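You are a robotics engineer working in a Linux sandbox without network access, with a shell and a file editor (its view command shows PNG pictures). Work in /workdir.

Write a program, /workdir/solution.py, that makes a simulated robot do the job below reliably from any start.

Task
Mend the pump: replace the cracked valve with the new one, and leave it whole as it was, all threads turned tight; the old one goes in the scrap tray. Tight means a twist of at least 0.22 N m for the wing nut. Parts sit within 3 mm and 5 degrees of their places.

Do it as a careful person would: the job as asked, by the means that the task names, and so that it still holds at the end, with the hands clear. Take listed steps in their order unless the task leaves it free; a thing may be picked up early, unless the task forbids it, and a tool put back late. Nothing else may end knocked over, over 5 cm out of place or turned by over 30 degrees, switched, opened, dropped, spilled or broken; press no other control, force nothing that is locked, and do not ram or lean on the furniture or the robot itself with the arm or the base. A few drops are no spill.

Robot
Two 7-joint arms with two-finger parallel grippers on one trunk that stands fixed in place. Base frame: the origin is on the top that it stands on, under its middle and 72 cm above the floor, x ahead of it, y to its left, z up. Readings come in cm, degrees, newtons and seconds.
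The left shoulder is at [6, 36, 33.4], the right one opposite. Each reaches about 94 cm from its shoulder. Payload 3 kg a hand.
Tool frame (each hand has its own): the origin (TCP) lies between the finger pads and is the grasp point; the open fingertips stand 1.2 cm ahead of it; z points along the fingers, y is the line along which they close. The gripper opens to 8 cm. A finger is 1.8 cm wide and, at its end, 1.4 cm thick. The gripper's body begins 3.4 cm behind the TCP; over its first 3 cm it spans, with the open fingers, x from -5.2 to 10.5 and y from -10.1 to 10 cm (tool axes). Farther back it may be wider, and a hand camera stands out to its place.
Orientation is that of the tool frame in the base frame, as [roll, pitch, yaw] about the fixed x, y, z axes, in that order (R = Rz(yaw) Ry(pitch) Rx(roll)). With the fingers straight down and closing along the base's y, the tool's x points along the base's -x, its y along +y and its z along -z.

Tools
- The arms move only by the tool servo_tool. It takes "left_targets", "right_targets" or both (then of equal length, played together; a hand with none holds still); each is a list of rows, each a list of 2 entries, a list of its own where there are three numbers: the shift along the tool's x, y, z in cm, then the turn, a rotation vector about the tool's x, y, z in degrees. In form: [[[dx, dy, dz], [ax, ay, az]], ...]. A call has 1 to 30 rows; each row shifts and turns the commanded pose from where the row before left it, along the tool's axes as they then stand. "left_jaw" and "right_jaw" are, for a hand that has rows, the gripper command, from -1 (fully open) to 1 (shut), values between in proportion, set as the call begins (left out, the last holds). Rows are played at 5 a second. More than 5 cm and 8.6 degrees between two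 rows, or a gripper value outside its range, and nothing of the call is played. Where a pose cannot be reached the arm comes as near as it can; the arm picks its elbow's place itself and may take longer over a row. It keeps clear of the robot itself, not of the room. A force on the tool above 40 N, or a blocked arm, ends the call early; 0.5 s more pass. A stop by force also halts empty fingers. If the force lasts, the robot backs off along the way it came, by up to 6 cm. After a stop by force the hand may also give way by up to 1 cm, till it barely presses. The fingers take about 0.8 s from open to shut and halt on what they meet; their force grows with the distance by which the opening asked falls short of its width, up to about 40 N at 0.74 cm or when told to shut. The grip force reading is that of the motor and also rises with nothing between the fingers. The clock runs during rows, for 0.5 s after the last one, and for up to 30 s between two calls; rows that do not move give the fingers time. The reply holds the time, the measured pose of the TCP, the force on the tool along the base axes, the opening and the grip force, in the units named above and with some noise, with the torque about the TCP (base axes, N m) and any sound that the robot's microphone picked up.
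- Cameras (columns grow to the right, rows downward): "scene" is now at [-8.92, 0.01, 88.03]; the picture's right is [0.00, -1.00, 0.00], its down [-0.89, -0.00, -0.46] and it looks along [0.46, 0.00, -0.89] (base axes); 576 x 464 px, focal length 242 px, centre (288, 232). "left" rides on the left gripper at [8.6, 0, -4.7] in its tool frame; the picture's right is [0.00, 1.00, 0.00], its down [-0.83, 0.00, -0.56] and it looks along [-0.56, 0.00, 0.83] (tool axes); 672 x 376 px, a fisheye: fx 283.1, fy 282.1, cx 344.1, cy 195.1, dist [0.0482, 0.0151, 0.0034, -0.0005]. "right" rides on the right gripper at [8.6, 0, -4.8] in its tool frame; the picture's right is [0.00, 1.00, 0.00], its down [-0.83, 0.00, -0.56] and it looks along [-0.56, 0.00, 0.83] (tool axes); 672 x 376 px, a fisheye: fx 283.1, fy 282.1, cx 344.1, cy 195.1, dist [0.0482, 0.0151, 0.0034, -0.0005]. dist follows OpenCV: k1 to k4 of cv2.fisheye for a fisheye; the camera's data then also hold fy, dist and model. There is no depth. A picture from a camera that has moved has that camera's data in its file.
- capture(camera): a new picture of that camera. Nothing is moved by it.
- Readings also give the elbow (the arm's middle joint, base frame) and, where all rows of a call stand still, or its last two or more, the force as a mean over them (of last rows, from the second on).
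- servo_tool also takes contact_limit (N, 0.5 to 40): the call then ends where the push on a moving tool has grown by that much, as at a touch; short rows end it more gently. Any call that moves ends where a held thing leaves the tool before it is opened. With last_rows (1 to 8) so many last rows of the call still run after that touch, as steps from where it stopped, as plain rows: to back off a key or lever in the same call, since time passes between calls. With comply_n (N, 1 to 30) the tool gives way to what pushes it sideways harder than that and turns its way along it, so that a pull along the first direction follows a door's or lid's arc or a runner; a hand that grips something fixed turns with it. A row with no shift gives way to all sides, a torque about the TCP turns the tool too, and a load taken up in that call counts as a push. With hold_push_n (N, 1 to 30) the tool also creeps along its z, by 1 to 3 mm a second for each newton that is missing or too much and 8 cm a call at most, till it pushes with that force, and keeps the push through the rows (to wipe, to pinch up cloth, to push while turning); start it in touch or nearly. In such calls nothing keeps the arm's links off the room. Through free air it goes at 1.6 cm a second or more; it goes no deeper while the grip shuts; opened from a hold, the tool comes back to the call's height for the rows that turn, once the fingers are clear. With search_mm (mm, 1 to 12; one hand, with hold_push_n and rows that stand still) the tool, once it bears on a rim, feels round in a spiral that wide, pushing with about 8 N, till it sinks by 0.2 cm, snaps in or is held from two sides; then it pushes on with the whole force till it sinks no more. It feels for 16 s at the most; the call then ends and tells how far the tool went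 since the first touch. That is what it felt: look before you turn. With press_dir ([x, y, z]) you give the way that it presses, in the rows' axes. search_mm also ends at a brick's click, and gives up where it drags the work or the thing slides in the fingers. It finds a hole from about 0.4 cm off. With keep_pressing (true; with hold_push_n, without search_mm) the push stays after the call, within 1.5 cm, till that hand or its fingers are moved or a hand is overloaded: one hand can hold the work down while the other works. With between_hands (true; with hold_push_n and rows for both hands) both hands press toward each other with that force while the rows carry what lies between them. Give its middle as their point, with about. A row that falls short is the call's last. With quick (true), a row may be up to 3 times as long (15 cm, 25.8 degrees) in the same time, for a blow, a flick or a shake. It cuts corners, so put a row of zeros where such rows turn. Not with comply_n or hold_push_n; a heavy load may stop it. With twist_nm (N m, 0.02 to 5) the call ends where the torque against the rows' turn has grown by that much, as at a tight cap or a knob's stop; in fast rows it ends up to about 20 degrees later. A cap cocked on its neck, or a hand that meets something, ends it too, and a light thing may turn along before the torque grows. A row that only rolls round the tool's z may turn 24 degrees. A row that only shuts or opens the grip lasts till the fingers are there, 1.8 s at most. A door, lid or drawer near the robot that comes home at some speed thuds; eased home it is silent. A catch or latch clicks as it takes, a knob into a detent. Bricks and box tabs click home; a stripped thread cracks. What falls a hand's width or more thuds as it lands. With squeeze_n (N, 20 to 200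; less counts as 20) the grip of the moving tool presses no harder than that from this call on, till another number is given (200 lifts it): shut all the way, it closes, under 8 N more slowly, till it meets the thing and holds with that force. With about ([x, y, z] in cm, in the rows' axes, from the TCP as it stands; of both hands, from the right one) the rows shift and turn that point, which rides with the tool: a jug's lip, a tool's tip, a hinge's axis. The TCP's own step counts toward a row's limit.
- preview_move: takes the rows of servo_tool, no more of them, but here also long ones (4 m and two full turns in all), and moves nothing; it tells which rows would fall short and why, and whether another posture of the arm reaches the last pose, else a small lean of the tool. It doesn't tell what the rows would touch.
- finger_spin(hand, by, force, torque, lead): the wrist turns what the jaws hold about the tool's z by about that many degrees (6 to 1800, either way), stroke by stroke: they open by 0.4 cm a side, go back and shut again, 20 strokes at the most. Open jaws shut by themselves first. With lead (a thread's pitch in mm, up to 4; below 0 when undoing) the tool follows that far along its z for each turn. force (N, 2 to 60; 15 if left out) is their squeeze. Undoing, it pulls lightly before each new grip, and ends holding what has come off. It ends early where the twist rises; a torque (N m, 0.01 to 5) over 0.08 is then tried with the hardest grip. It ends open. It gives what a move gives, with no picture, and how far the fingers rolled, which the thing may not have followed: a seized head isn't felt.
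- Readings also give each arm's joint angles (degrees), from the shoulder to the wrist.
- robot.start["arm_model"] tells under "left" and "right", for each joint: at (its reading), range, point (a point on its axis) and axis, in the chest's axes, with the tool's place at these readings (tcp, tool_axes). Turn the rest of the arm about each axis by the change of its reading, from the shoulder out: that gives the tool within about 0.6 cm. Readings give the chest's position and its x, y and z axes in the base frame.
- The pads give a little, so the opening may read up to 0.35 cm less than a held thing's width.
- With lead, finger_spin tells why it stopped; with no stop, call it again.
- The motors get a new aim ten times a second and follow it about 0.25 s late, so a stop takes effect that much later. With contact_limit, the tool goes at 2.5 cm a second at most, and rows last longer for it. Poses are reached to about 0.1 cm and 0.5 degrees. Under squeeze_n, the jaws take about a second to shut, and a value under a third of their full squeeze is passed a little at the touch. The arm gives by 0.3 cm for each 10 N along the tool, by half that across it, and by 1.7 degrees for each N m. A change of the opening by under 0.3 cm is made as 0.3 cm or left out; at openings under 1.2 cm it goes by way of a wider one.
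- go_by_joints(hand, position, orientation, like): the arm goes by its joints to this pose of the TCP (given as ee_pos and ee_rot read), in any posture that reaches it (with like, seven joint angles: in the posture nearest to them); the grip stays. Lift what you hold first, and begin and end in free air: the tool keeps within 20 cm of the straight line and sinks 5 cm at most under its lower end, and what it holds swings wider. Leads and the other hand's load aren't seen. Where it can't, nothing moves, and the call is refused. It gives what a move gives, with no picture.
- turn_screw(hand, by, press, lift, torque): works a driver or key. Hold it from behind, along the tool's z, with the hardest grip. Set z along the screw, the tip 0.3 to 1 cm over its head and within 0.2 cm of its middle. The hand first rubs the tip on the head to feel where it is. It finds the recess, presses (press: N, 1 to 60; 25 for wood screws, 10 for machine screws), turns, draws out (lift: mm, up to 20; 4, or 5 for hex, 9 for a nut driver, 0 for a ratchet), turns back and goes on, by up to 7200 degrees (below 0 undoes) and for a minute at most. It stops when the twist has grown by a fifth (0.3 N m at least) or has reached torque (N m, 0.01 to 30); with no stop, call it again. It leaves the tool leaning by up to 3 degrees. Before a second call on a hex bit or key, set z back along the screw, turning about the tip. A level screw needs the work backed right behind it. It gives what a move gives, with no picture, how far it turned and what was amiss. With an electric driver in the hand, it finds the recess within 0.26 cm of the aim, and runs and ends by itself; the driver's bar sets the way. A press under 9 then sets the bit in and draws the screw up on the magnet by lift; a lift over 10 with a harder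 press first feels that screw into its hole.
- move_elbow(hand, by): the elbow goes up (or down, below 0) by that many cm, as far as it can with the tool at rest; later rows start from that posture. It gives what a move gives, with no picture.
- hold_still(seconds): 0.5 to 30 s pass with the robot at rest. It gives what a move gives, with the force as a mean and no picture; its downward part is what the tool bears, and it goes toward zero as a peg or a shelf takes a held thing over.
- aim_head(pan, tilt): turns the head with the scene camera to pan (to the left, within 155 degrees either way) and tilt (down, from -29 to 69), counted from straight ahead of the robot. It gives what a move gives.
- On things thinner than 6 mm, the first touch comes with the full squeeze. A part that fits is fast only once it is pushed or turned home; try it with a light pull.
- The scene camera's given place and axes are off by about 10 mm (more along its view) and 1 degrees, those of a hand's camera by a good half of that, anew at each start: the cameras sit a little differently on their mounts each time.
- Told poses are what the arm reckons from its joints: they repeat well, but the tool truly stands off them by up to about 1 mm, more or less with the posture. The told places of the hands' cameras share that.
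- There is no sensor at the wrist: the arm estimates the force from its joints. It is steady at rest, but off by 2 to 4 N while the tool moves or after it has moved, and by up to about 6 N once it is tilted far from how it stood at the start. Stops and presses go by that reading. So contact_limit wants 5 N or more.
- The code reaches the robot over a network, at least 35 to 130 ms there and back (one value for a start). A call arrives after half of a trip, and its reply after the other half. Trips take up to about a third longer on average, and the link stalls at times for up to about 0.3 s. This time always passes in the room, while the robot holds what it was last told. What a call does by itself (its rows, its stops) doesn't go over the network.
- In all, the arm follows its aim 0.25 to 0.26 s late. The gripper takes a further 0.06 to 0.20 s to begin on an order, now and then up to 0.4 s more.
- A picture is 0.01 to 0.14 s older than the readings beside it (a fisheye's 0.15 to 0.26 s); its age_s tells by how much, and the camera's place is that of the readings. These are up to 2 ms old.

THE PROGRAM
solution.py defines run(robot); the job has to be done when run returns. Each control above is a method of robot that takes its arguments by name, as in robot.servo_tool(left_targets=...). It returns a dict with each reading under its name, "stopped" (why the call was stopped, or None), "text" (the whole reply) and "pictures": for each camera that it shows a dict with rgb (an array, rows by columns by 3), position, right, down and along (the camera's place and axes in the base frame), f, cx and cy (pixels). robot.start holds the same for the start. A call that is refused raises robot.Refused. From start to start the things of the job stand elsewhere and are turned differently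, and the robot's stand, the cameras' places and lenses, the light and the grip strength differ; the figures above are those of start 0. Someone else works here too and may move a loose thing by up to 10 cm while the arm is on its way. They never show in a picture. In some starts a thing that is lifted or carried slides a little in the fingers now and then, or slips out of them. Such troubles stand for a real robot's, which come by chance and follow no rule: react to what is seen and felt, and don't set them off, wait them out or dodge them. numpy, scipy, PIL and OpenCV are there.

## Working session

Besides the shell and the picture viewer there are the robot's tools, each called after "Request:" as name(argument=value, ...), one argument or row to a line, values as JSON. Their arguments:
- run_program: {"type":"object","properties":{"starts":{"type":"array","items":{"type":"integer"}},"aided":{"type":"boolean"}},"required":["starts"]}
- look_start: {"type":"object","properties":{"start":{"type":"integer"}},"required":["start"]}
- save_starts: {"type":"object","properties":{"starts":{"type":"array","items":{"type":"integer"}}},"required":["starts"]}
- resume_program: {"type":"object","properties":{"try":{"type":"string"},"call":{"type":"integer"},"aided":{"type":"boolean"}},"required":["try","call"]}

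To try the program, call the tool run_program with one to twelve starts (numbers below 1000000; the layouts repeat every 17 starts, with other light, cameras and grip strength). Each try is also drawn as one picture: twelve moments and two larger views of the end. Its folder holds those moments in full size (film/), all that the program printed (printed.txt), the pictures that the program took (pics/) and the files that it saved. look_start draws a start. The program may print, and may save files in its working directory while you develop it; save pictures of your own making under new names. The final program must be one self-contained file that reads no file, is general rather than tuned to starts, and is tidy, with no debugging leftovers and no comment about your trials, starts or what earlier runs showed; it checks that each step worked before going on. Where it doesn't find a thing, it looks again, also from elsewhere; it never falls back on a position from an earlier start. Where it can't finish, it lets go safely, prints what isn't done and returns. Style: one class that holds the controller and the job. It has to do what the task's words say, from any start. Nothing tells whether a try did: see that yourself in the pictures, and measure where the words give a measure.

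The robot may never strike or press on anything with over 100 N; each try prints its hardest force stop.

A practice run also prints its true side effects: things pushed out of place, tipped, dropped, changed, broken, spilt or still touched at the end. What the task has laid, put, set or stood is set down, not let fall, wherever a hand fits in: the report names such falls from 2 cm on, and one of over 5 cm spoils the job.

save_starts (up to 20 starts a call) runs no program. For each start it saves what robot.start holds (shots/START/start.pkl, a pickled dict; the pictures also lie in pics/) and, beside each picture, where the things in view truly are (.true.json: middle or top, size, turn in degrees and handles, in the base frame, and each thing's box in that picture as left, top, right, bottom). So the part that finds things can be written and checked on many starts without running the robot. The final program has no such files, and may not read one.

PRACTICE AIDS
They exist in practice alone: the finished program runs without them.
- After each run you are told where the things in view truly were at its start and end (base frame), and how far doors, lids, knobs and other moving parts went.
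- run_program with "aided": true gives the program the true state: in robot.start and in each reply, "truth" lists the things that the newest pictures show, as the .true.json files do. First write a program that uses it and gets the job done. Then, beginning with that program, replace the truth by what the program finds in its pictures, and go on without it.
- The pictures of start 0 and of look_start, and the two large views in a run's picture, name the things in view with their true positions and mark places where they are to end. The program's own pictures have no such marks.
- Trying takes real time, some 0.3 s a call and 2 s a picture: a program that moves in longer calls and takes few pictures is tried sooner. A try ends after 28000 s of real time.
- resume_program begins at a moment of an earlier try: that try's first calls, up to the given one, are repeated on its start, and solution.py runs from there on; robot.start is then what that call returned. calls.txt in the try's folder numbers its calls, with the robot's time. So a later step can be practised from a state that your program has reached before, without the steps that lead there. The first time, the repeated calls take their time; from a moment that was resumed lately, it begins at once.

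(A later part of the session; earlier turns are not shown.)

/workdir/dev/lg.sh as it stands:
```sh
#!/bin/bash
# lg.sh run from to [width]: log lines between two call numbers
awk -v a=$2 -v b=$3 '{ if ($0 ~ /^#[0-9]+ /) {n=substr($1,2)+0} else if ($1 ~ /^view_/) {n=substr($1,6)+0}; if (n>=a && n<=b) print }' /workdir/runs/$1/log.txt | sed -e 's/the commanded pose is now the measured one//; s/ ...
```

```bash
cd /workdir; f() { sed -e 's/new\[[^ ]* //; s/plunger\[[^ ]* //; s/cra\[[^ ]*//; s/ q\[[^]]*\]//; s/ r\[[^]]*\]//'; }; dev/lg.sh 014_start11 205 261 170 | grep -v 'pump \[\|reach<\|elbow\|load exp\|load moved\|settle' | f; echo ...; dev/lg.sh 014_start11 313 342 150 | grep -v 'pump \[\|note\|reach' | f
```

```text
#205 283.0 move<take<pick 2 p[44.03,-20.07,15.88] F[0.6,-0.4,0.9] w8.0 g0.0 
#206 284.8 move<take<pick 3 {'contact_limit': 12} p[44.05,-20.1,12.83] F[0.2,0.4,0.9] w8.0 g0.1 
#207 286.4 take<pick<install 1 {'right_jaw': 1} p[44.07,-20.07,12.83] F[0.6,0.6,1.2] w6.12 g33.3 
#208 287.4 move<rise<pick 2 p[44.07,-20.13,15.89] F[0.1,0.0,-6.8] w6.12 g33.3 
 reach [16.96 15.01 18.24] yaw 132 lean [-0.01 -0.1 ] room 2.2 of 1 cpu 0.4
 view_213 right barrel[13.9,15.0,29.8]/-90/0 nut[38.0,6.8,1.2]/88/0 nut[34.2,-0.1,1.2]/166/0 
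 locate barrel span (0,0,1.6) -> [16.83 14.99 22.45 0.2 0.13 89.95] score 0.35 share 0.88 cpu 0.4
#214 295.2 move<insert<install 7 p[16.99,15.13,21.6] F[-0.3,0.9,-5.5] w6.12 g33.3 
 view_216 right barrel[13.9,15.0,16.0]/-90/0 nut[38.0,6.8,1.2]/88/0 nut[34.2,-0.1,1.2]/166/0 
 locate barrel span (0,0,1.6) -> [16.93 15.1 8.71 0.06 0.03 90.52] score 0.39 share 0.88 cpu 0.4
#222 303.2 insert<install<go 10 {'contact_limit': 8} p[17.05,15.16,18.24] F[0.2,-0.2,-4.0] w6.12 g33.6 
#223 304.1 set_jaws<let_go<insert 1 {'right_jaw': -1.0} p[17.06,15.16,18.26] F[0.3,-0.3,1.1] w8.0 g0.0 
#224 305.3 move<rise<let_go 3 p[17.03,15.1,23.3] F[0.5,0.0,0.9] w8.0 g0.0 
 view_226 right barrel[14.0,15.1,12.7]/-90/0 nut[38.0,6.8,1.2]/88/0 nut[34.2,-0.1,1.2]/166/0 
 locate barrel span (0,0,0.9) -> [16.92 15.1 5.36 0.1 0.23 89.99] score 0.45 share 0.74 cpu 0.1
=== put in the near nut (snap_226) t=306.4 cpu=26
 reach [34.14 -0.01 1.5 ] yaw 181 lean [-0. -0.] room 2.2 of 1 cpu 0.4
 view_231 right barrel[14.0,15.1,12.7]/-90/0 nut[38.0,6.8,1.2]/88/0 nut[34.2,-0.1,1.2]/166/0 
 locate nut span (1.5,1.5,0) -> [ 34.15 -0.01 -0. 0.01 0. 165.65] score 0.47 share 0.85 cpu 0.2
#232 313.0 move<take<pick 2 p[34.16,-0.04,4.54] F[0.6,-0.2,0.7] w3.16 g0.1 
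#233 314.8 move<take<pick 4 {'contact_limit': 12} p[34.17,0.02,1.49] F[0.3,0.8,0.3] w3.16 g0.2 
#234 316.0 take<pick<install 1 {'right_jaw': 1} p[34.17,0.02,1.49] F[0.3,1.0,0.7] w1.6 g32.6 
#235 316.9 move<rise<pick 2 p[34.16,-0.01,4.46] F[0.9,0.6,-0.6] w1.6 g33.1 
 reach [16.93 8.69 21.09] yaw 180 lean [ 0.01 -0.1 ] room 3.6 of 3 cpu 0.2
 view_240 right barrel[14.0,15.1,12.7]/-90/0 nut[38.0,6.8,1.2]/88/0 nut[16.9,8.6,24.7]/165/0 
 locate nut span (0,0,1.6) -> [ 16.62 8.65 23.42 2.43 -0.51 165.28] score 0.39 share 0.86 cpu 0.1
#242 323.5 move<insert<install 2 p[17.14,8.74,22.97] F[0.3,1.2,-1.0] w1.6 g32.7 
 view_244 right barrel[14.0,15.1,12.7]/-90/0 nut[38.0,6.8,1.2]/88/0 nut[17.2,8.7,22.7]/165/2 
 locate nut span (0,0,1.6) -> [ 16.98 8.71 21.37 -1.6 -0.34 165.38] score 0.39 share 0.86 cpu 0.1
#246 327.2 insert<install<go 5 {'contact_limit': 8} p[17.13,8.67,21.22] F[-2.2,0.3,4.7] w1.52 g32.3 
#247 328.6 set_jaws<let_go<insert 1 {'right_jaw': 0.2} p[17.13,8.66,21.21] F[-0.1,1.2,0.7] w3.2 g0.0 
#248 329.7 move<rise<let_go 3 p[17.13,8.66,26.12] F[-0.3,0.4,-0.2] w3.2 g0.0 
 view_250 right barrel[14.0,15.1,12.7]/-90/0 nut[38.0,6.8,1.2]/88/0 nut[17.0,8.6,20.8]/-179/0 
 locate nut span (0,0,0.9) -> [ 16.99 8.61 19.67 -0.01 0.01 -178.72] score 0.51 share 0.93 cpu 0.0
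 reach [14.91 6.7 21.5 ] yaw 270 lean [0. 0.] room 2.3 of 216 cpu 0.7
 view_255 right barrel[14.0,15.1,12.7]/-90/0 nut[38.0,6.8,1.2]/88/0 nut[17.0,8.6,20.8]/-179/0 
 locate nut span (0,0,0.9) -> [ 17. 8.65 19.65 0.06 -0.02 -178.32] score 0.50 share 0.86 cpu 0.0
#256 338.1 set_jaws<go_to_nut<tighten 1 {'right_jaw': 1.0} p[17.07,8.67,25.52] F[-0.1,0.3,0.5] w0.0 g24.7 
#258 341.2 move<dip<tighten 4 {'contact_limit': 10} p[17.11,6.54,21.49] F[-0.4,1.1,0.0] w0.0 g24.8 
#260 352.9 crank<tighten<install 30 {'contact_limit': 10} p[16.79,10.83,21.46] F[-0.7,1.8,-0.1] w0.0 g25.1 
#261 363.5 crank<tighten<install 30 {'contact_limit': 10} p[17.5,6.47,21.5] F[2.8,0.4,-0.5] w0.0 g25.1 
...
 view_313 right barrel[14.0,14.9,12.7]/-89/1 nut[17.0,21.4,20.8]/105/0 nut[17.0,8.6,20.0]/38/0
 locate nut span (0,0,0.9) -> [ 17.02 21.47 19.64 0.02 -0.03 109.82] score 0.42 share 0.58 cpu 0.1
#314 442.3 set_jaws<go_to_nut<tighten 1 {'right_jaw': 1.0} p[17.07,21.48,25.53] F[0.1,1.0,-0.3] w0.0 g25.0 q[ 64 12 15 116 -3 53 -2
#315 443.2 move<settle<dip 2 p[14.47,20.52,25.48] F[0.8,0.8,-0.7] w0.0 g24.9 
#316 445.4 move<dip<tighten 4 {'contact_limit': 10} p[14.55,20.57,21.46] F[0.2,0.7,-0.1] w0.0 g24.1 
#318 457.1 crank<tighten<install 30 {'contact_limit': 10} p[19.51,22.58,21.49] F[0.2,2.8,0.2] w0.0 g24.0 q[ 64 17 14 114 -6 49 -2
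#319 467.7 crank<tighten<install 30 {'contact_limit': 10} p[14.67,20.29,21.5] F[0.8,-2.3,0.7] w0.0 g24.5 q[ 64 13 18 121 -6 47 -2
#320 478.4 crank<tighten<install 30 {'contact_limit': 10} p[19.47,22.82,21.48] F[0.2,1.8,0.7] w0.0 g24.7 q[ 62 18 15 114 -6 49 -2
#321 482.5 crank<tighten<install 30 {'contact_limit': 10} p[14.99,19.64,21.51] F[0.7,-0.3,-0.5] w0.0 g24.7 q[ 63 12 18 123 -5 47 -
#322 483.7 tighten<install<go 3 p[14.88,19.73,21.51] F[1.0,0.0,-0.7] w0.0 g24.7 
#323 484.9 tighten<install<go 3 p[14.88,19.85,21.53] F[1.8,-3.2,0.9] w0.0 g24.5 
#324 486.0 tighten<install<go 3 p[14.85,19.95,21.52] F[2.8,-6.0,1.7] w0.0 g24.4 
#325 487.2 tighten<install<go 3 p[14.83,20.04,21.53] F[4.2,-7.4,2.3] w0.0 g23.9 
#326 488.3 tighten<install<go 3 p[14.81,20.25,21.54] F[4.6,-8.8,2.4] w0.0 g24.2 
#327 489.5 tighten<install<go 3 p[14.83,20.38,21.52] F[6.6,-9.5,2.2] w0.0 g24.8 
#328 490.7 tighten<install<go 3 p[14.64,20.6,21.46] F[4.3,-7.2,0.9] w0.0 g24.7 
#329 491.8 tighten<install<go 3 p[14.61,20.77,21.46] F[3.7,-8.3,1.2] w0.0 g24.5 
#330 493.0 tighten<install<go 3 p[14.38,21.07,21.45] F[2.4,-4.5,-0.2] w0.0 g24.4 
#331 494.1 tighten<install<go 3 p[14.29,21.4,21.53] F[0.6,-1.1,-0.9] w0.0 g24.8 
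#332 495.3 tighten<install<go 3 p[14.24,21.62,21.54] F[0.7,-1.1,-0.4] w0.0 g24.3 
#333 496.5 tighten<install<go 3 p[14.19,21.76,21.52] F[0.2,-2.3,-0.9] w0.0 g24.9 
#334 497.6 tighten<install<go 3 p[14.55,20.56,21.53] F[1.3,0.8,-0.2] w0.0 g24.3 
#335 498.6 move<rise<tighten 2 p[14.5,20.53,25.51] F[-0.3,0.0,-0.6] w0.0 g24.3 
#336 499.7 set_jaws<tighten<install 1 {'right_jaw': 0.2} p[14.51,20.53,25.5] F[-0.3,0.1,-0.6] w3.2 g0.0
 view_341 right barrel[14.0,15.0,12.7]/-91/1 nut[17.0,21.4,20.2]/144/0 nut[17.0,8.6,20.1]/38/0
 locate nut span (0,0,0.9) -> [ 16.97 21.4 19.04 -0.16 -0.16 142.6 ] score 0.32 share 0.80 cpu 0.1
#342 504.4 set_jaws<go_to_nut<tighten 1 {'right_jaw': 1.0} p[17.09,21.5,25.53] F[0.6,-0.1,1.0] w0.0 g25.8 q[ 61 12 19 116 -4 53 -28
=== put in the plunger (snap_342) t=504.4 cpu=33
```

```bash
cd /workdir; wc -l src/*.py; cat src/d_job.py
```

```text
  155 src/a_shapes.py
  202 src/b_vision.py
  109 src/c_arm.py
  703 src/d_job.py
   86 src/z_dev.py
 1255 total

# -------------------------------------------------------------------------------------------- job

# seat: its pose in the pump; entry, clear: how far above that it first touches, and is free to travel;
# height, yaws, pitches: where and how the hand takes it; opening, width: of the jaws before and on it;
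# aside: where the arm would like to put it meanwhile
Part = namedtuple('Part', 'seat entry clear height yaws pitches opening width aside')
VALVE = Part(pose(z=5.0), 0.85, 17.0, 2.35, range(0, 360, 6), (0,), 3.8, 2.5, (36, -10))
NUT = Part(None, 0.75, 4.0, 1.5, (0, 15, 165, 180, 195, 345), (0, -10, -20), 3.2, 1.6, (34, 0))
PARTS = {
    'plunger': Part(pose(z=9.9), 10.0, 12.5, 14.9, (0, 180), (0, -12, 12), 4.5, 1.75, (38, -42)),
    'near nut': NUT._replace(seat=pose(-ROD_X, 0, 19.6)),
    'far nut': NUT._replace(seat=pose(ROD_X, 0, 19.6)),
    'barrel': Part(pose(z=5.4), 2.35, 17.0, 12.9, (42, 138, 222, 318), (0,), 8.0, 6.1, (40, -20)),
    'old valve': VALVE,
    'new valve': VALVE,
}
NUTS = ('near nut', 'far nut')
TALL = ('plunger', 'barrel', 'foot', 'leaflet')
MODELS.update({name: MODELS['nut'] for name in NUTS})
TIGHT_Z, TRAY_FLOOR = 18.9, 0.4
ON_TABLE, IN_HAND = (1, 1, 0.01, 0.1, 0.1, 5), (0.08, 0.08, 0.3, 2, 2, 2)
LEAST_SCORE, LEAST_SHARE, LEAST_ROOM = 0.2, 0.45, -0.3
FEET = ((6, -36), (-2, -36), (6, 36), (-2, 36))
TRIES = 5


class PumpMender:
    """Moves the robot, keeps track of where things are, and does the job step by step."""

    def __init__(self, robot):
        self.robot = robot
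        self.state = dict(robot.start)
        self.limits = np.array(robot.start['arm_model']['right']['range'])
        self.mounts = {'scene': np.eye(4), 'right': np.eye(4)}  # how each camera sits off its told place
        self.table_tints = {}
        self.skins = {name: np.concatenate([skin(part.corners, 0.7) for part in model])
                      for name, model in MODELS.items()}
        self.skins['tray'] = self.skins['tray'][(np.abs(self.skins['tray'][:, :2]) > (5.5, 4.5)).any(1)]
        self.places = {}  # the pose of each thing that is not in the hand
        self.fitted = ['foot', 'old valve', 'barrel', *NUTS, 'plunger']
        self.pump_grips = {}  # the grip with which each part came out of the pump
        self.held = None
        self.grip = None  # the tool's pose in the frame of what it holds
        self.bare = None  # spots on the table with nothing near them
        self.loosened = set()
        self.nut_yaws = {}  # how each nut was turned when it came off its rod
        self.safe_z = 0.0  # the height from which the hand last came down

    # ------------------------------------------------------------------------------------- moving

    @property
    def tool(self):
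        frame = pose(*self.state['right_ee_pos'])
        frame[:3, :3] = Rotation.from_euler('xyz', self.state['right_ee_rot'], degrees=True).as_matrix()
        return frame

    @property
    def joints(self):
        return np.array(self.state['right_joint angles'], float)

    @property
    def width(self):
        return self.state['right_grip_width']

    def call(self, control, **arguments):
        reply = getattr(self.robot, control)(**arguments)
        self.state.update(reply)
        return reply.get('stopped')

    def rows(self, poses):
        return [twist(inv(before) @ after).reshape(2, 3).tolist() for before, after in zip([self.tool, *poses], poses)]

    def play(self, poses, **options):
        """Takes the tool through the poses; gives the reason if it was stopped."""
        rows, stopped = self.rows(poses), None
        while rows and not stopped:
            stopped = self.call('servo_tool', right_targets=rows[:30], **options)
            rows = rows[30:]
        if self.held and self.width < 0.2:
            lost, self.held = self.held, None
            self.places[lost] = pose(*self.tool[:2, 3])
            raise RuntimeError(f'the {lost} slipped out of the fingers')
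        return stopped

    def move(self, target, step=4.0, **options):
        """A straight move that has to arrive."""
        self.travel(straight(self.tool, target, step), **options)

    def travel(self, poses, **options):
        stopped = self.play(poses, **options)
        distance, angle = apart(self.tool, poses[-1])
        if stopped or distance > 1.0 or angle > 4.0:
            raise RuntimeError(f'the hand did not get where it should ({stopped or "out of reach"})')

    def settle(self, target, within=0.15):
        """Comes to a pose in free air, till the fingertips or the foot of their load are so near their place."""
        foot = inv(self.grip) if self.held else np.eye(4)
        for _ in range(8):
            miss = (self.tool @ foot - target @ foot)[:3, 3]
            if np.linalg.norm(miss * (1, 1, 0.3)) < within and apart(self.tool, target)[1] < 4 * within + 0.4:
                return
            self.move(target, 2.0)

    def set_jaws(self, opening):
        if abs(opening - self.width) > 0.2:
            self.play([self.tool], right_jaw=1 - opening / 4)

    def go_by_joints(self, hand, frame, joints):
        angles = Rotation.from_matrix(frame[:3, :3]).as_euler('xyz', degrees=True)
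        if self.call('go_by_joints', hand=hand, position=frame[:3, 3].tolist(), orientation=angles.tolist(),
                     like=[float(angle) for angle in joints]):
            raise RuntimeError(f'the {hand} arm was stopped')

    def raise_elbow(self):
        """Brings the elbow back over the line from shoulder to wrist, bit by bit, with the tool at rest."""
        tool = self.tool[None]
        goal = follow(np.array([rough_posture(self.tool)]), tool, self.limits, 25)[0][0]
        goal[6] = self.joints[6] + wrap(goal[6] - self.joints[6])
        for steps_left in range(round(np.abs(goal - self.joints).max() / 15), 0, -1):
            joints, there = follow(self.joints[None] + (goal - self.joints) / steps_left, tool, self.limits, 8)
            if not there[0] or self.room(joints, self.width, ())[0] < 0.5:
                return
            self.go_by_joints('right', tool[0], joints[0])

    def park_left_arm(self):
        """Raises the left arm and turns its slim side to the pump."""
        toward = bearing(self.places['foot'][:3, 3] + (0, ROD_X, 0) - MIRROR[:3, :3] @ SHOULDER)
        joints = (-toward - 10, -35, 0, 55, 0, 60, 0)
        self.go_by_joints('left', MIRROR @ link_frames(joints)[8] @ MIRROR, joints)

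    # ----------------------------------------------------------------------------------- planning

    def surface(self, without=()):
        return cKDTree(np.concatenate([apply(frame, self.skins[name]) for name, frame in self.places.items()
                                       if name not in without] + [np.full((1, 3), 1e3)]))

    def room(self, joints, opening, touching):
        """The room that each posture has to spare; the fingers and their load may touch the things so named."""
        def to_points(tree, centres, radii):
            return (tree.query(centres, distance_upper_bound=11)[0] - radii).min(-1)

        def to_balls(mine, centres, radii):
            own = balls[:, mine]
            squares = ((own ** 2).sum(-1)[..., None] + (centres ** 2).sum(-1)[..., None, :]
                       - 2 * own @ np.swapaxes(centres, -1, -2))
            return (np.sqrt(squares.clip(0)) - BALL_RADIUS[mine, None] - radii).min((1, 2))

        frames = link_frames(joints)
        balls = ball_centres(frames)
        outer, inner = BALL_LINK >= 3, BALL_LINK <= 2
        tips = np.array([(0, side * (opening / 2 + y), z) for side in (-1, 1) for y, z in ((0.7, 0.3), (1.3, -1.7))])
        load = apply(inv(self.grip), self.skins[self.held][::12]) if self.held else tips
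        left = ball_centres(MIRROR @ link_frames(self.state['left_joint angles']))
        return np.min([to_points(self.surface(), balls[:, outer], BALL_RADIUS[outer] + 0.4),
                       to_points(self.surface(touching), apply(frames[:, 8], tips), 1.1),
                       to_points(self.surface(touching), apply(frames[:, 8], load), 0.8),
                       to_points(MAST_SURFACE, balls[:, outer], BALL_RADIUS[outer] - 0.3),
                       (balls[:, outer, 2] - BALL_RADIUS[outer]).min(1),
                       to_balls(outer, left, BALL_RADIUS + 1.8),
                       to_balls(BALL_LINK >= 5, balls[:, inner], BALL_RADIUS[inner] + 1.8)], 0).clip(max=4)

    def rehearse(self, joints, routes, opening, touching=(), first_rounds=4):
        """The room at each pose of each route, from these postures on; below 0 where it is out of reach."""
        postures, reached = [], []
        for index in range(max(map(len, routes))):
            targets = np.array([route[min(index, len(route) - 1)] for route in routes])
            joints, there = follow(joints, targets, self.limits, 4 if index else first_rounds)
            postures.append(joints)
            reached.append(there)
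        postures, reached = np.stack(postures, 1), np.stack(reached, 1)
        rooms = np.full(reached.shape, -9.0)
        whole = np.flatnonzero(reached.all(1))
        for some in np.array_split(whole, whole.size * reached.shape[1] // 400 + 1) if whole.size else ():
            rooms[some] = self.room(postures[some].reshape(-1, 7), opening, touching).reshape(len(some), -1)
        return rooms

    def in_reach(self, poses):
        """Asks the robot whether it can play these poses."""
        some = poses[::-(len(poses) // 30 + 1)][::-1]
        return 'fall short' not in self.robot.preview_move(right_targets=self.rows(some))['text']

    def way_to(self, target):
        """The roomiest short way to a pose, or None."""
        turn = wrap(heading(target) - heading(self.tool))
        ends = self.tool[2, 3], target[2, 3]
        ways = [swing_over(self.tool, target, turn, height, bulge)
                for turn in (turn, turn - np.copysign(360, turn)) if abs(turn) < 330
                for height in (min(ends), *np.arange(max(ends), 52, 7)) for bulge in (0, 12)]
        rooms = self.rehearse(np.tile(self.joints, (len(ways), 1)), ways, self.width)
        costs = [((4 - room[:len(way)]) ** 2).sum() + len(way) for room, way in zip(rooms, ways)]
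        least = min(0.0, self.room(self.joints[None], self.width, ())[0])
        clear = [ways[index] for index in np.argsort(costs) if rooms[index].min() >= least]
        return next((way for way in clear[:4] if self.in_reach(way)), None)

    def reach(self, routes, costs, opening, touching=()):
        """Takes the hand to the first pose of the best route that is clear all along, and gives its index."""
        def room_from_here(route):
            return self.rehearse(self.joints[None], [route], opening, touching).min()

        rooms = self.rehearse(np.array([rough_posture(route[0]) for route in routes]), routes, opening, touching, 25).min(1)
        for index in np.argsort(np.array(costs) - rooms.clip(max=2.5) - 30 * rooms.clip(max=0.3))[:12]:
            way = rooms[index] >= LEAST_ROOM and self.way_to(routes[index][0])
            if not way:
                continue
            self.travel(way, **({} if self.held else {'right_jaw': 1 - opening / 4}))
            if abs(self.joints[2]) > 25 or room_from_here(routes[index]) < min(rooms[index], 1.2) - 0.2:
                self.raise_elbow()
            if room_from_here(routes[index]) >= LEAST_ROOM and self.in_reach(routes[index]):
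                self.safe_z = self.tool[2, 3]
                return index
        raise RuntimeError('the arm has no clear way there')

    @staticmethod
    def descent(goal, height):
        return [up(goal, rest) for rest in np.linspace(height, 0, int(height / 4) + 2)]

    def rise(self, height):
        """Straight up out of a tight place."""
        self.move(up(self.tool, height), 2.0)

    # ------------------------------------------------------------------------------------- seeing

    def look(self, camera='right'):
        """A new picture, with what of the robot may be in it."""
        if camera == 'right':
            self.call('hold_still', seconds=0.5)
        self.call('capture', camera=camera)
        lens = self.state['pictures'][camera]
        told = pose(*lens['position'])
        told[:3, :3] = Rotation.from_matrix(np.transpose([lens['right'], lens['down'], lens['along']])).as_matrix()
        last = 5 if camera == 'right' else 8
        robot = [*MAST, *(apply(self.tool @ pose(rz=side) @ pose(y=self.width / 2), part.corners)
                          for side in (0, 180) for part in MODELS['finger'])]
        for frames in (link_frames(self.joints), MIRROR @ link_frames(self.state['left_joint angles'])):
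            robot += [centre + radius * BALL_CORNERS
                      for centre, radius, link in zip(ball_centres(frames), BALL_RADIUS, BALL_LINK) if 0 < link <= last]
        image = cv2.GaussianBlur(lens['rgb'].astype(np.float32), (0, 0), 0.6)
        view = self.screened(View(lens, told @ self.mounts[camera], image, None, robot, None))
        if camera not in self.table_tints:
            cells, seen = in_sight(view, lattice((20, 28, 0), 1) + (22, -10, 0))
            self.table_tints[camera] = np.median(tints(image[cells][seen]), 0)
        return view._replace(colours=colour_chances(image, self.table_tints[camera], 25 if camera == 'right' else 7))

    def screened(self, view, without=(), before=None):
        """The view with the robot and the known things marked as hiding what is behind them:
        all but those named, and only what is nearer than the pose before, if that is given."""
        things = dict(self.places, **({self.held: self.tool @ inv(self.grip)} if self.held else {}))
        clouds = view.robot + [apply(frame, part.corners) for name, frame in things.items() if name not in without
                               for part in MODELS[name]]
        eye = view.camera[:3, 3]
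        limit = np.inf if before is None else np.linalg.norm(before[:3, 3] - eye)
        near = [cloud for cloud in clouds if np.linalg.norm(cloud.mean(0) - eye) < limit]
        return view._replace(hidden=shadow_mask(view.lens, view.camera, near))

    def pump_model(self):
        return [part for name in self.fitted if name in TALL
                for part in placed(MODELS[name], PARTS[name].seat if name in PARTS else np.eye(4))]

    def place_pump(self, frame):
        """Notes where the pump is, and with it the parts that are in it."""
        change = frame @ inv(self.places['foot']) if 'foot' in self.places else None
        for name in self.fitted:
            seat = PARTS[name].seat if name in PARTS else np.eye(4)
            self.places[name] = frame @ seat if change is None else change @ self.places[name]

    def sight_pump(self, view):
        """Corrects the pump's place for the posture that the arm has now."""
        foot = self.places['foot']
< truncated lines 277-401 >
...places[name] = frame
        spots = lattice((25, 40, 0), 1) + (35, -15, 0)
        cells, seen = in_sight(self.screened(view), spots)
        bare = seen & (cv2.blur(view.colours['table'], (5, 5))[cells] > 0.2)
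        self.bare = spots[cKDTree(spots[~bare]).query(spots)[0] > 6]

    # ----------------------------------------------------------------------------------- handling

    @staticmethod
    def grips(name, pitches=None, rolls=(0,)):
        """The poses of the tool in a part's frame from which it can be taken, and what each one's lean costs."""
        part = PARTS[name]
        ways = [(yaw, pitch, roll) for yaw in part.yaws for pitch in pitches or part.pitches for roll in rolls]
        return [hand_at((0, 0, part.height), *way) for way in ways], [0.06 * np.hypot(*way[1:]) for way in ways]

    def take(self, name, goal):
        """Comes down on a part, shuts the fingers on it and makes sure that they hold it."""
        part = PARTS[name]
        self.settle(up(goal, self.tool[2, 3] - goal[2, 3]))
        self.move(up(goal, min(3.0, self.tool[2, 3] - goal[2, 3])), 2.0)
        self.move(goal, 1.0, contact_limit=12)
        self.play([self.tool], right_jaw=1)
        if abs(self.width - part.width) > 0.5:
            self.set_jaws(part.opening)
            raise RuntimeError(f'the fingers missed the {name}')
        self.held, self.grip = name, inv(self.places.pop(name)) @ self.tool

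    def let_go(self, rise):
        """Opens the fingers and draws the hand back up."""
        name, self.held = self.held, None
        self.places[name] = self.tool @ inv(self.grip)
        self.set_jaws(PARTS[name].opening)
        self.rise(rise)

    def pick(self, name, grips, costs):
        """Takes a part off the table, wherever it is by now; gives the index of the grip."""
        part, height = PARTS[name], 6.0
        for _ in range(TRIES):
            place = self.places[name]
            index = self.reach([self.descent(place @ grip, height) for grip in grips], costs, part.opening, [name])
            view = self.look()
            seen = self.sight(name, view, 1.5)
            if seen is None:
                seen = self.sight(name, view, 13)
            if seen is None:
                self.find(name)
                continue
            self.places[name] = seen
            distance, angle = apart(place, seen)
            if distance < 1.0 and angle < 10:
                self.take(name, seen @ grips[index])
                self.rise(3.0)
                return index
        raise RuntimeError(f'the {name} is never where it was seen')

    def set_down(self, targets, costs, touching=()):
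        """Sets the held part down at the best of these poses."""
        name, height = self.held, 4.0
        target = targets[self.reach([self.descent(target @ self.grip, height) for target in targets], costs, self.width, touching)]
        self.sight_load(self.look())
        self.move(up(target @ self.grip, 0.8), 1.5)
        self.play(straight(self.tool, target @ self.grip, 0.25), contact_limit=6)
        self.let_go(6.0)

    def put_aside(self):
        """Stands the held part on bare table, away from the rest."""
        name, spots = self.held, self.bare
        costs = 0.1 * np.linalg.norm(spots[:, :2] - PARTS[name].aside, axis=1)
        costs += 2 * ((31 if name in TALL else 36) - np.linalg.norm(spots - SHOULDER, axis=1)).clip(0)
        for other, place in self.places.items():
            wanted = 22 if name in TALL or other in TALL else 12 if other == 'tray' else 8
            costs = costs + (wanted - np.linalg.norm(spots[:, :2] - place[:2, 3], axis=1)).clip(0)
        yaw = bearing((self.tool @ inv(self.grip))[:3, 0])
        ways = [(index, turn) for index in np.argsort(costs)[:200:10] for turn in (0, -30, 30, -60)]
        self.set_down([pose(*spots[index], rz=yaw + turn) for index, turn in ways],
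                      [costs[index] + 0.01 * abs(turn) for index, turn in ways])
        seen = self.sight(name, self.look(), 1.5)
        if seen is None:
            raise RuntimeError(f'the {name} does not stand where it was put')
        self.places[name] = seen

    def scrap(self):
        """Lays the held valve in the tray, leaning the hand where the arm is cramped."""
        for _ in range(TRIES):
            tray = self.places['tray']
            ways = [(x, y, yaw, pitch) for x, y in ((0, 0), (2, 1), (2, -1), (-2, 1), (-2, -1))
                    for yaw in range(0, 360, 15) for pitch in (0, 15, 30, 40, -15, -30)]
            unturn = pose(0, 0, 0, *-twist(self.grip)[3:])
            targets = [hand_at(apply(tray, (x, y, TRAY_FLOOR + 2.5 * np.sin(np.radians(abs(pitch))))), yaw, pitch) @ unturn
                       for x, y, yaw, pitch in ways]
            costs = [0.06 * abs(pitch) + 0.2 * np.hypot(x, y) for x, y, _, pitch in ways]
            index = self.reach([self.descent(target @ self.grip, 8.0) for target in targets], costs, PARTS[self.held].opening)
            view = self.look()
            seen = self.sight('tray', view, 2.5)
            if seen is None:
                seen = self.sight('tray', view, 13)
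            if seen is None:
                self.find('tray')
                continue
            self.places['tray'] = seen
            distance, angle = apart(tray, seen)
            if distance < 0.7 and angle < 10:
                self.set_down([targets[index]], [0])
                return
        raise RuntimeError('the tray is never where it was seen')

    def pull_out(self, name):
        """Takes a part by its grip and draws it straight up out of the pump."""
        part, place = PARTS[name], self.places[name]
        grips, costs = self.grips(name)
        index = self.reach([self.descent(place @ grip, part.clear) for grip in grips], costs, part.opening, self.fitted)
        view = self.look()
        self.sight_pump(view)
        self.pump_grips[name] = grips[index]
        self.take(name, self.places[name] @ grips[index])
        self.fitted.remove(name)
        top = up(self.tool, part.clear)
        if self.play(straight(self.tool, up(self.tool, part.entry + 0.3), 0.4), contact_limit=8 if name in NUTS else 25):
            self.fitted.append(name)
            self.let_go(4.0)
            raise RuntimeError(f'the {name} does not come out')
        self.move(top, 2.0)

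    def insert(self):
        """Lowers the held part into its seat in the pump."""
        name = self.held
        part = PARTS[name]
        yaws = part.yaws if 'valve' in name else (0,)
        seats = [part.seat @ pose(rz=yaw) for yaw in yaws]
        if name in NUTS:
            seats = [part.seat @ pose(rz=self.nut_yaws[name] + turn) for turn in (0, -15, 15)]
        seat = seats[self.reach([self.descent(self.places['foot'] @ seat @ self.grip, part.clear) for seat in seats],
                                np.zeros(len(seats)), part.opening, self.fitted)]

        def goal(height=0.0):
            return up(self.places['foot'] @ seat @ self.grip, height)

        view = self.look()
        self.sight_load(view)
        self.sight_pump(view)
        for attempt in range(TRIES):
            self.settle(goal(self.tool[2, 3] - goal()[2, 3]))
            self.move(goal(part.entry + 1.0), 2.0)
            view = self.look()
            self.sight_load(view)
            self.sight_pump(view)
            self.settle(goal(part.entry + 0.5), 0.05)
            self.play(straight(self.tool, goal(-0.1), 0.3 if part.entry < 5 else 0.5), contact_limit=8)
            if self.tool[2, 3] - goal()[2, 3] < 0.2:
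                break
            self.move(up(self.tool, goal(part.entry + 1.0)[2, 3] - self.tool[2, 3]), 1.0)
        else:
            raise RuntimeError(f'the {name} does not go into its place')
        self.let_go(part.clear if 'valve' in name else 5.0)
        view = self.look()
        self.sight_pump(view)
        seen = self.sight_fitted(name, view)
        if seen is None or abs(seen[2, 3] - part.seat[2, 3]) > 0.25:
            raise RuntimeError(f'the {name} does not sit in its place')
        self.places[name] = seen
        self.fitted.append(name)

    # --------------------------------------------------------------------------------------- nuts

    def go_to_nut(self, name):
        """Brings the shut fingers over a nut. Gives the hand's pose that would put their tips on its axis,
        level with the wings, and the nut's pose."""
        axis = (self.places['foot'] @ PARTS[name].seat)[:3, 3]
        rods = bearing(self.places['foot'][:3, 0])
        ways = [(yaw, pitch) for yaw in range(0, 360, 5) for pitch in (0, -10, -20)]
        hands = [hand_at((*axis[:2], 21.0), rods + yaw, pitch)
                 @ pose(z=(0.7 - 0.9 * abs(np.sin(np.radians(pitch)))) / np.cos(np.radians(pitch)) - 1.2) for yaw, pitch in ways]
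        routes = [[up(hand, 4), *self.orbit(hand, np.arange(0.125, 1, 0.25))] for hand in hands]
        costs = [0.08 * abs(pitch) + (wrap(yaw, 90) / 20) ** 2 for yaw, pitch in ways]
        hand = hands[self.reach(routes, costs, 3.2, self.fitted)]
        view = self.look()
        self.sight_pump(view)
        nut = self.sight_fitted(name, view)
        if nut is None:
            raise RuntimeError(f'cannot see the {name}')
        self.places[name] = nut
        self.set_jaws(0)
        return pose(*(self.places['foot'] @ PARTS[name].seat)[:2, 3] - axis[:2]) @ hand, nut

    @staticmethod
    def orbit(hand, turns):
        """The hand's poses as the shut fingertips circle a nut's hub; turn 0 lies toward the hand's yaw."""
        angles = np.linspace(0, 2 * np.pi, 361)
        rim = np.c_[np.cos(angles), np.sin(angles)]
        path = np.sign(rim.round(6)) * (0.9, 1.4) + 1.25 * rim
        run = np.r_[0, np.cumsum(np.linalg.norm(np.diff(path, axis=0), axis=1))]
        points = np.transpose([np.interp(np.mod(turns, 1), run / run[-1], side) for side in (*path.T, 0 * run)])
        return [pose(*shift) @ hand for shift in apply(pose(rz=heading(hand)), points)]

    def dip(self, hand, nut):
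        """Lowers the fingertips between the wings; gives that point of their orbit."""
        start = wrap(bearing(nut[:3, 0]) + 90 - heading(hand), 180) / 360
        spot = self.orbit(hand, [start])[0]
        self.settle(up(spot, self.tool[2, 3] - spot[2, 3]))
        self.move(spot, 1.0, contact_limit=10)
        return start

    def crank(self, hand, start, end, rows_per_turn, **options):
        turns = np.linspace(start, end, int(abs(end - start) * rows_per_turn) + 2)[1:]
        return self.play(self.orbit(hand, turns), **options)

    def unscrew(self, name):
        for _ in range(TRIES):
            hand, nut = self.go_to_nut(name)
            if nut[2, 3] > PARTS[name].seat[2, 3] - 0.15 and name in self.loosened:
                return
            start = self.dip(hand, nut)
            end = round(start + (PARTS[name].seat[2, 3] - nut[2, 3]) / 0.125 + 0.9)
            if self.crank(hand, start, start + 0.35, 40) or self.crank(hand, start + 0.35, end - 0.12, 15):
                self.rise(4.0)
                continue
            self.loosened.add(name)
            self.rise(4.0)
        raise RuntimeError(f'the {name} does not come loose')

    def tighten(self, name):
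        hand, nut = self.go_to_nut(name)
        start = self.dip(hand, nut)
        self.call('hold_still', seconds=0.5)
        free = np.r_[self.state['right_contact_force'], self.state['right_ft_torque']]
        if not self.crank(hand, start, start - 8, 20, contact_limit=10):
            raise RuntimeError(f'the {name} turns without getting tight')
        turns = np.linspace(0, 1, 400)
        at = turns[np.argmin([np.linalg.norm((spot - self.tool)[:2, 3]) for spot in self.orbit(hand, turns)])]
        for _ in range(12):
            push = np.r_[self.state['right_contact_force'], self.state['right_ft_torque']] - free
            torque = push[5] + np.cross((self.tool - nut)[:3, 3], push[:3])[2] / 100
            self.note('push', push, torque, twist(self.tool))
            if np.linalg.norm(push[:2]) > 28:
                break
            before, after = self.orbit(hand, [at, at - 0.012])
            at -= 0.012
            self.play([after @ inv(before) @ self.tool] * 3)
        self.play(straight(self.tool, pose(*unit(push[:3] * (1, 1, 0)) * 1.3) @ self.tool, 0.5))
        self.rise(4.0)
        self.set_jaws(3.2)
        hand, nut = self.go_to_nut(name)
        if abs(nut[2, 3] - TIGHT_Z) > 0.15:
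            raise RuntimeError(f'the {name} is not down on the yoke')

    # -------------------------------------------------------------------------------------- steps

    def remove(self, name):
        if name in self.fitted:
            if name in NUTS:
                self.unscrew(name)
                self.nut_yaws[name] = bearing((inv(self.places['foot']) @ self.places[name])[:3, 0])
            self.pull_out(name)
        elif not self.held:
            self.pick(name, *self.grips(name))
        if name == 'old valve':
            self.scrap()
        else:
            self.put_aside()

    def fetch_valve(self, name):
        """Takes a valve from straight above; one that lies too near the robot for that is moved first."""
        upright = self.grips(name)
        leaning = self.grips(name, (-30, -20, -10, 10, 20, 30, 40, 50), (0, -10, 10))
        if self.pick(name, upright[0] + leaning[0], upright[1] + [3 + cost for cost in leaning[1]]) >= len(upright[0]):
            self.put_aside()
            self.pick(name, *upright)

    def install(self, name):
        if name not in self.fitted:
            if not self.held and name == 'new valve':
                self.fetch_valve(name)
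            elif not self.held:
                self.pick(name, [self.pump_grips[name]], [0])
            self.insert()
        if name in NUTS:
            self.tighten(name)

    def withdraw(self):
        self.rise(8.0)

    def note(self, *what):
        pass

    def steps(self):
        return [('find the things', self.survey),
                *((f'take out the {name}', partial(self.remove, name)) for name in ('plunger', *NUTS, 'barrel', 'old valve')),
                *((f'put in the {name}', partial(self.install, name)) for name in ('new valve', 'barrel', *NUTS, 'plunger')),
                ('clear the hand', self.withdraw)]

    def attempt(self, what, step):
        for _ in range(TRIES):
            try:
                step()
                return True
            except (RuntimeError, self.robot.Refused) as trouble:
                print(f'Trying to {what}: {trouble}')
                self.play(straight(self.tool, up(self.tool, max(self.safe_z - self.tool[2, 3], 0)), 2.0))
                self.raise_elbow()
        return False

    def run(self):
        steps = self.steps()
        while steps and self.attempt(*steps[0]):
            steps.pop(0)
        print('Not done: ' + ', '.join(what for what, _ in steps) if steps else 'The pump is mended.')


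def run(robot):
    PumpMender(robot).run()
```

```bash
cd /workdir; sed -n 272,405p src/d_job.py
```

```text
        if share > LEAST_SHARE:
            self.place_pump(frame)

    def sight_load(self, view):
        """Measures how the held part sits in the fingers."""
        guess, axis = self.tool @ inv(self.grip), self.tool[:3, 1]
        view = self.screened(view, [self.held, *self.places], guess)
        guesses = [self.tool @ pose(ry=angle) @ inv(self.grip) for angle in (-12, -6, 0, 6, 12)]
        frame, _, share = locate(MODELS[self.held], guesses, (0, 0, 1.6), 0.2, 6 * axis, view, IN_HAND, 3)
        if share < LEAST_SHARE:
            raise RuntimeError(f'cannot see how the {self.held} sits in the fingers')
        self.grip = inv(frame) @ self.tool

    def sight_fitted(self, name, view):
        """The pose of a part in the pump, or None if it is not at its seat."""
        seat = self.places['foot'] @ PARTS[name].seat
        yaws, turn = (range(0, 180, 10), 10) if name in NUTS else ((0,), 0)
        frame, score, share = locate(MODELS[name], [seat @ pose(rz=yaw) for yaw in yaws], (0, 0, 0.9), 0.15, (0, 0, turn),
                                     self.screened(view, [name, *self.fitted], seat), (0.03, 0.03, 0.3, 0.3, 0.3, 3))
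        return frame if score > LEAST_SCORE and share > LEAST_SHARE else None

    def sight(self, name, view, span=None):
        """The pose of a thing on the table, or None; with a span, only so far from where it was last."""
        yaws = {'barrel': range(0, 360, 12), 'leaflet': range(30, 151, 8)}.get(name, range(0, 180, 12))
        yaws, turn = ((0,), 0) if 'valve' in name else (yaws, 12)
        step = {'leaflet': 1.5, 'near nut': 0.3, 'far nut': 0.3}.get(name, 0.5)
        known = self.places.get(name, np.eye(4))
        centre, spans = (known[:2, 3], (span, span, 0)) if span else ((28, 25 if name == 'leaflet' else -5), (33, 45, 0))
        guesses = [pose(*centre, rz=yaw) for yaw in yaws]
        view = self.screened(view, [name], known if span and span < 5 else None)
        frame, score, share = locate(MODELS[name], guesses, spans, step, (0, 0, turn), view, ON_TABLE, 6)
        around = apply(frame, self.skins[name][self.skins[name][:, 2] < 0.2]) * (1, 1, 0)
        cells, seen = in_sight(view, around + 3 * unit(around - frame[:3, 3]))
        on_table = (view.colours['table'][cells][seen] > 0.5).sum() > 0.4 * seen.sum()
        at_feet = min(np.linalg.norm(frame[:2, 3] - foot) for foot in FEET) < 9
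        least_score, least_share = (0.38, 0.65) if name == 'tray' else (LEAST_SCORE, LEAST_SHARE)
        if at_feet or not on_table or score < least_score or share < least_share:
            return None
        half_turns = round((bearing(known[:3, 0]) - bearing(frame[:3, 0])) / 180) if name not in ('barrel', 'leaflet') else 0
        return frame @ pose(rz=bearing(known[:3, 0]) if 'valve' in name else 180 * half_turns)

    def outlooks(self):
        """Views of the whole table: from the head, then from the hand at one place after another."""
        yield self.look('scene')
        for x, y, yaw in ((30, -12, 170), (28, 2, 120), (30, -12, 0), (30, -25, 260), (32, 10, 50)):
            self.reach([[hand_at((x, y, z), yaw + turn)] for z in (32, 38) for turn in (0, -20, 20)], range(6), self.width)
            yield self.look()
            yield self.look('scene')

    def find(self, name):
        """Looks for a thing all over the table, and notes where it is."""
        for view in self.outlooks():
            frame = self.sight(name, view)
            if frame is not None:
                self.places[name] = frame
                return
        raise RuntimeError(f'cannot find the {name}')

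    # ---------------------------------------------------------------------------------- surveying

    def find_pump(self):
        """Finds the pump roughly with the head's camera; gives that view."""
        pan, tilt = self.state['head pan, tilt']
        for aim in (None, (0, 65), (30, 60), (-30, 60)):
            if aim:
                self.call('aim_head', pan=aim[0], tilt=aim[1])
            view = self.look('scene')
            view = view._replace(hidden=shadow_mask(view.lens, view.camera, view.robot[len(MAST):]))
            frame, score, _ = locate(self.pump_model(), [pose(20, 0, rz=yaw) for yaw in range(0, 360, 10)],
                                     (26, 36, 0), 1.0, (0, 0, 10), view, ON_TABLE)
            if score > 0.3:
                self.place_pump(frame)
                return view
        raise RuntimeError('cannot find the pump')

    def calibrate(self):
        """Looks at the pump from several sides, and so learns its exact place and how the hand's camera sits."""
        model, views, sights = self.pump_model(), [], []
        for yaw in (70, 160, 115, 90, 180):
            above = self.places['foot'][:3, 3]
            self.reach([[hand_at(above + (0, 0, 34), yaw + turn) @ pose(x=back)]
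                        for back in (4, 8, 12) for turn in (0, -15, 15)], 0.5 * np.arange(9), 8.0)
            view = self.screened(self.look(), self.fitted, self.places['foot'])
            guesses = [self.places['foot'] @ pose(rz=turn) for turn in (-8, -4, 0, 4, 8)]
            frame, score, share = locate(model, guesses, (6, 6, 2.4), 0.6, (0, 0, 4), view, (1, 1, 1, 1, 1, 2))
            if score > 0.3 and share > 0.6:
                views.append(view)
                sights.append(frame)
                self.place_pump(pose(*frame[:2, 3], rz=bearing(frame[:3, 0])))
            if len(views) == 3:
                break
        else:
            raise RuntimeError('cannot see the pump well enough')

        def misfit(guess):
            corners, pump = block((-6, 6), (-3, 3), (2, 20)), pose(*guess[:2], rz=guess[2])
            return np.concatenate([guess[3:], *(6 * (apply(view.camera @ pose(*guess[3:]) @ inv(view.camera) @ frame, corners)
                                                    - apply(pump, corners)).ravel() for view, frame in zip(views, sights))])

        best = least_squares(misfit, np.r_[twist(self.places['foot'])[[0, 1, 5]], np.zeros(6)], loss='soft_l1').x
        views = [view._replace(camera=view.camera @ pose(*best[3:])) for view in views]
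        frame, change, share = fit(model, pose(*best[:2], rz=best[2]), views, (1, 1, 0.001, 0.01, 0.01, 2), (0.5,) * 6)
        if share < 0.6:
            raise RuntimeError('the views of the pump do not agree')
        self.mounts['right'] = self.mounts['right'] @ pose(*best[3:]) @ pose(*change)
        self.place_pump(frame)

    def survey(self):
        view = self.find_pump()
        rough = self.places['foot']
        self.park_left_arm()
        self.calibrate()
        exact = self.places['foot']
        seen, true = (unit(apply(inv(view.camera) @ frame, (0, 0, 12))) for frame in (rough, exact))
        turn = pose(0, 0, 0, *np.degrees(np.cross(seen, true)))
        self.mounts['scene'] = self.mounts['scene'] @ turn
        view = view._replace(camera=view.camera @ turn)
        for name in ('leaflet', 'new valve', 'tray'):
            frame = self.sight(name, view)
            if frame is None:
                self.find(name)
            else:
                self.places[name] = frame
        spots = lattice((25, 40, 0), 1) + (35, -15, 0)
        cells, seen = in_sight(self.screened(view), spots)
        bare = seen & (cv2.blur(view.colours['table'], (5, 5))[cells] > 0.2)
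        self.bare = spots[cKDTree(spots[~bare]).query(spots)[0] > 6]

    # ----------------------------------------------------------------------------------- handling

    @staticmethod
    def grips(name, pitches=None, rolls=(0,)):
        """The poses of the tool in a part's frame from which it can be taken, and what each one's lean costs."""
        part = PARTS[name]
```

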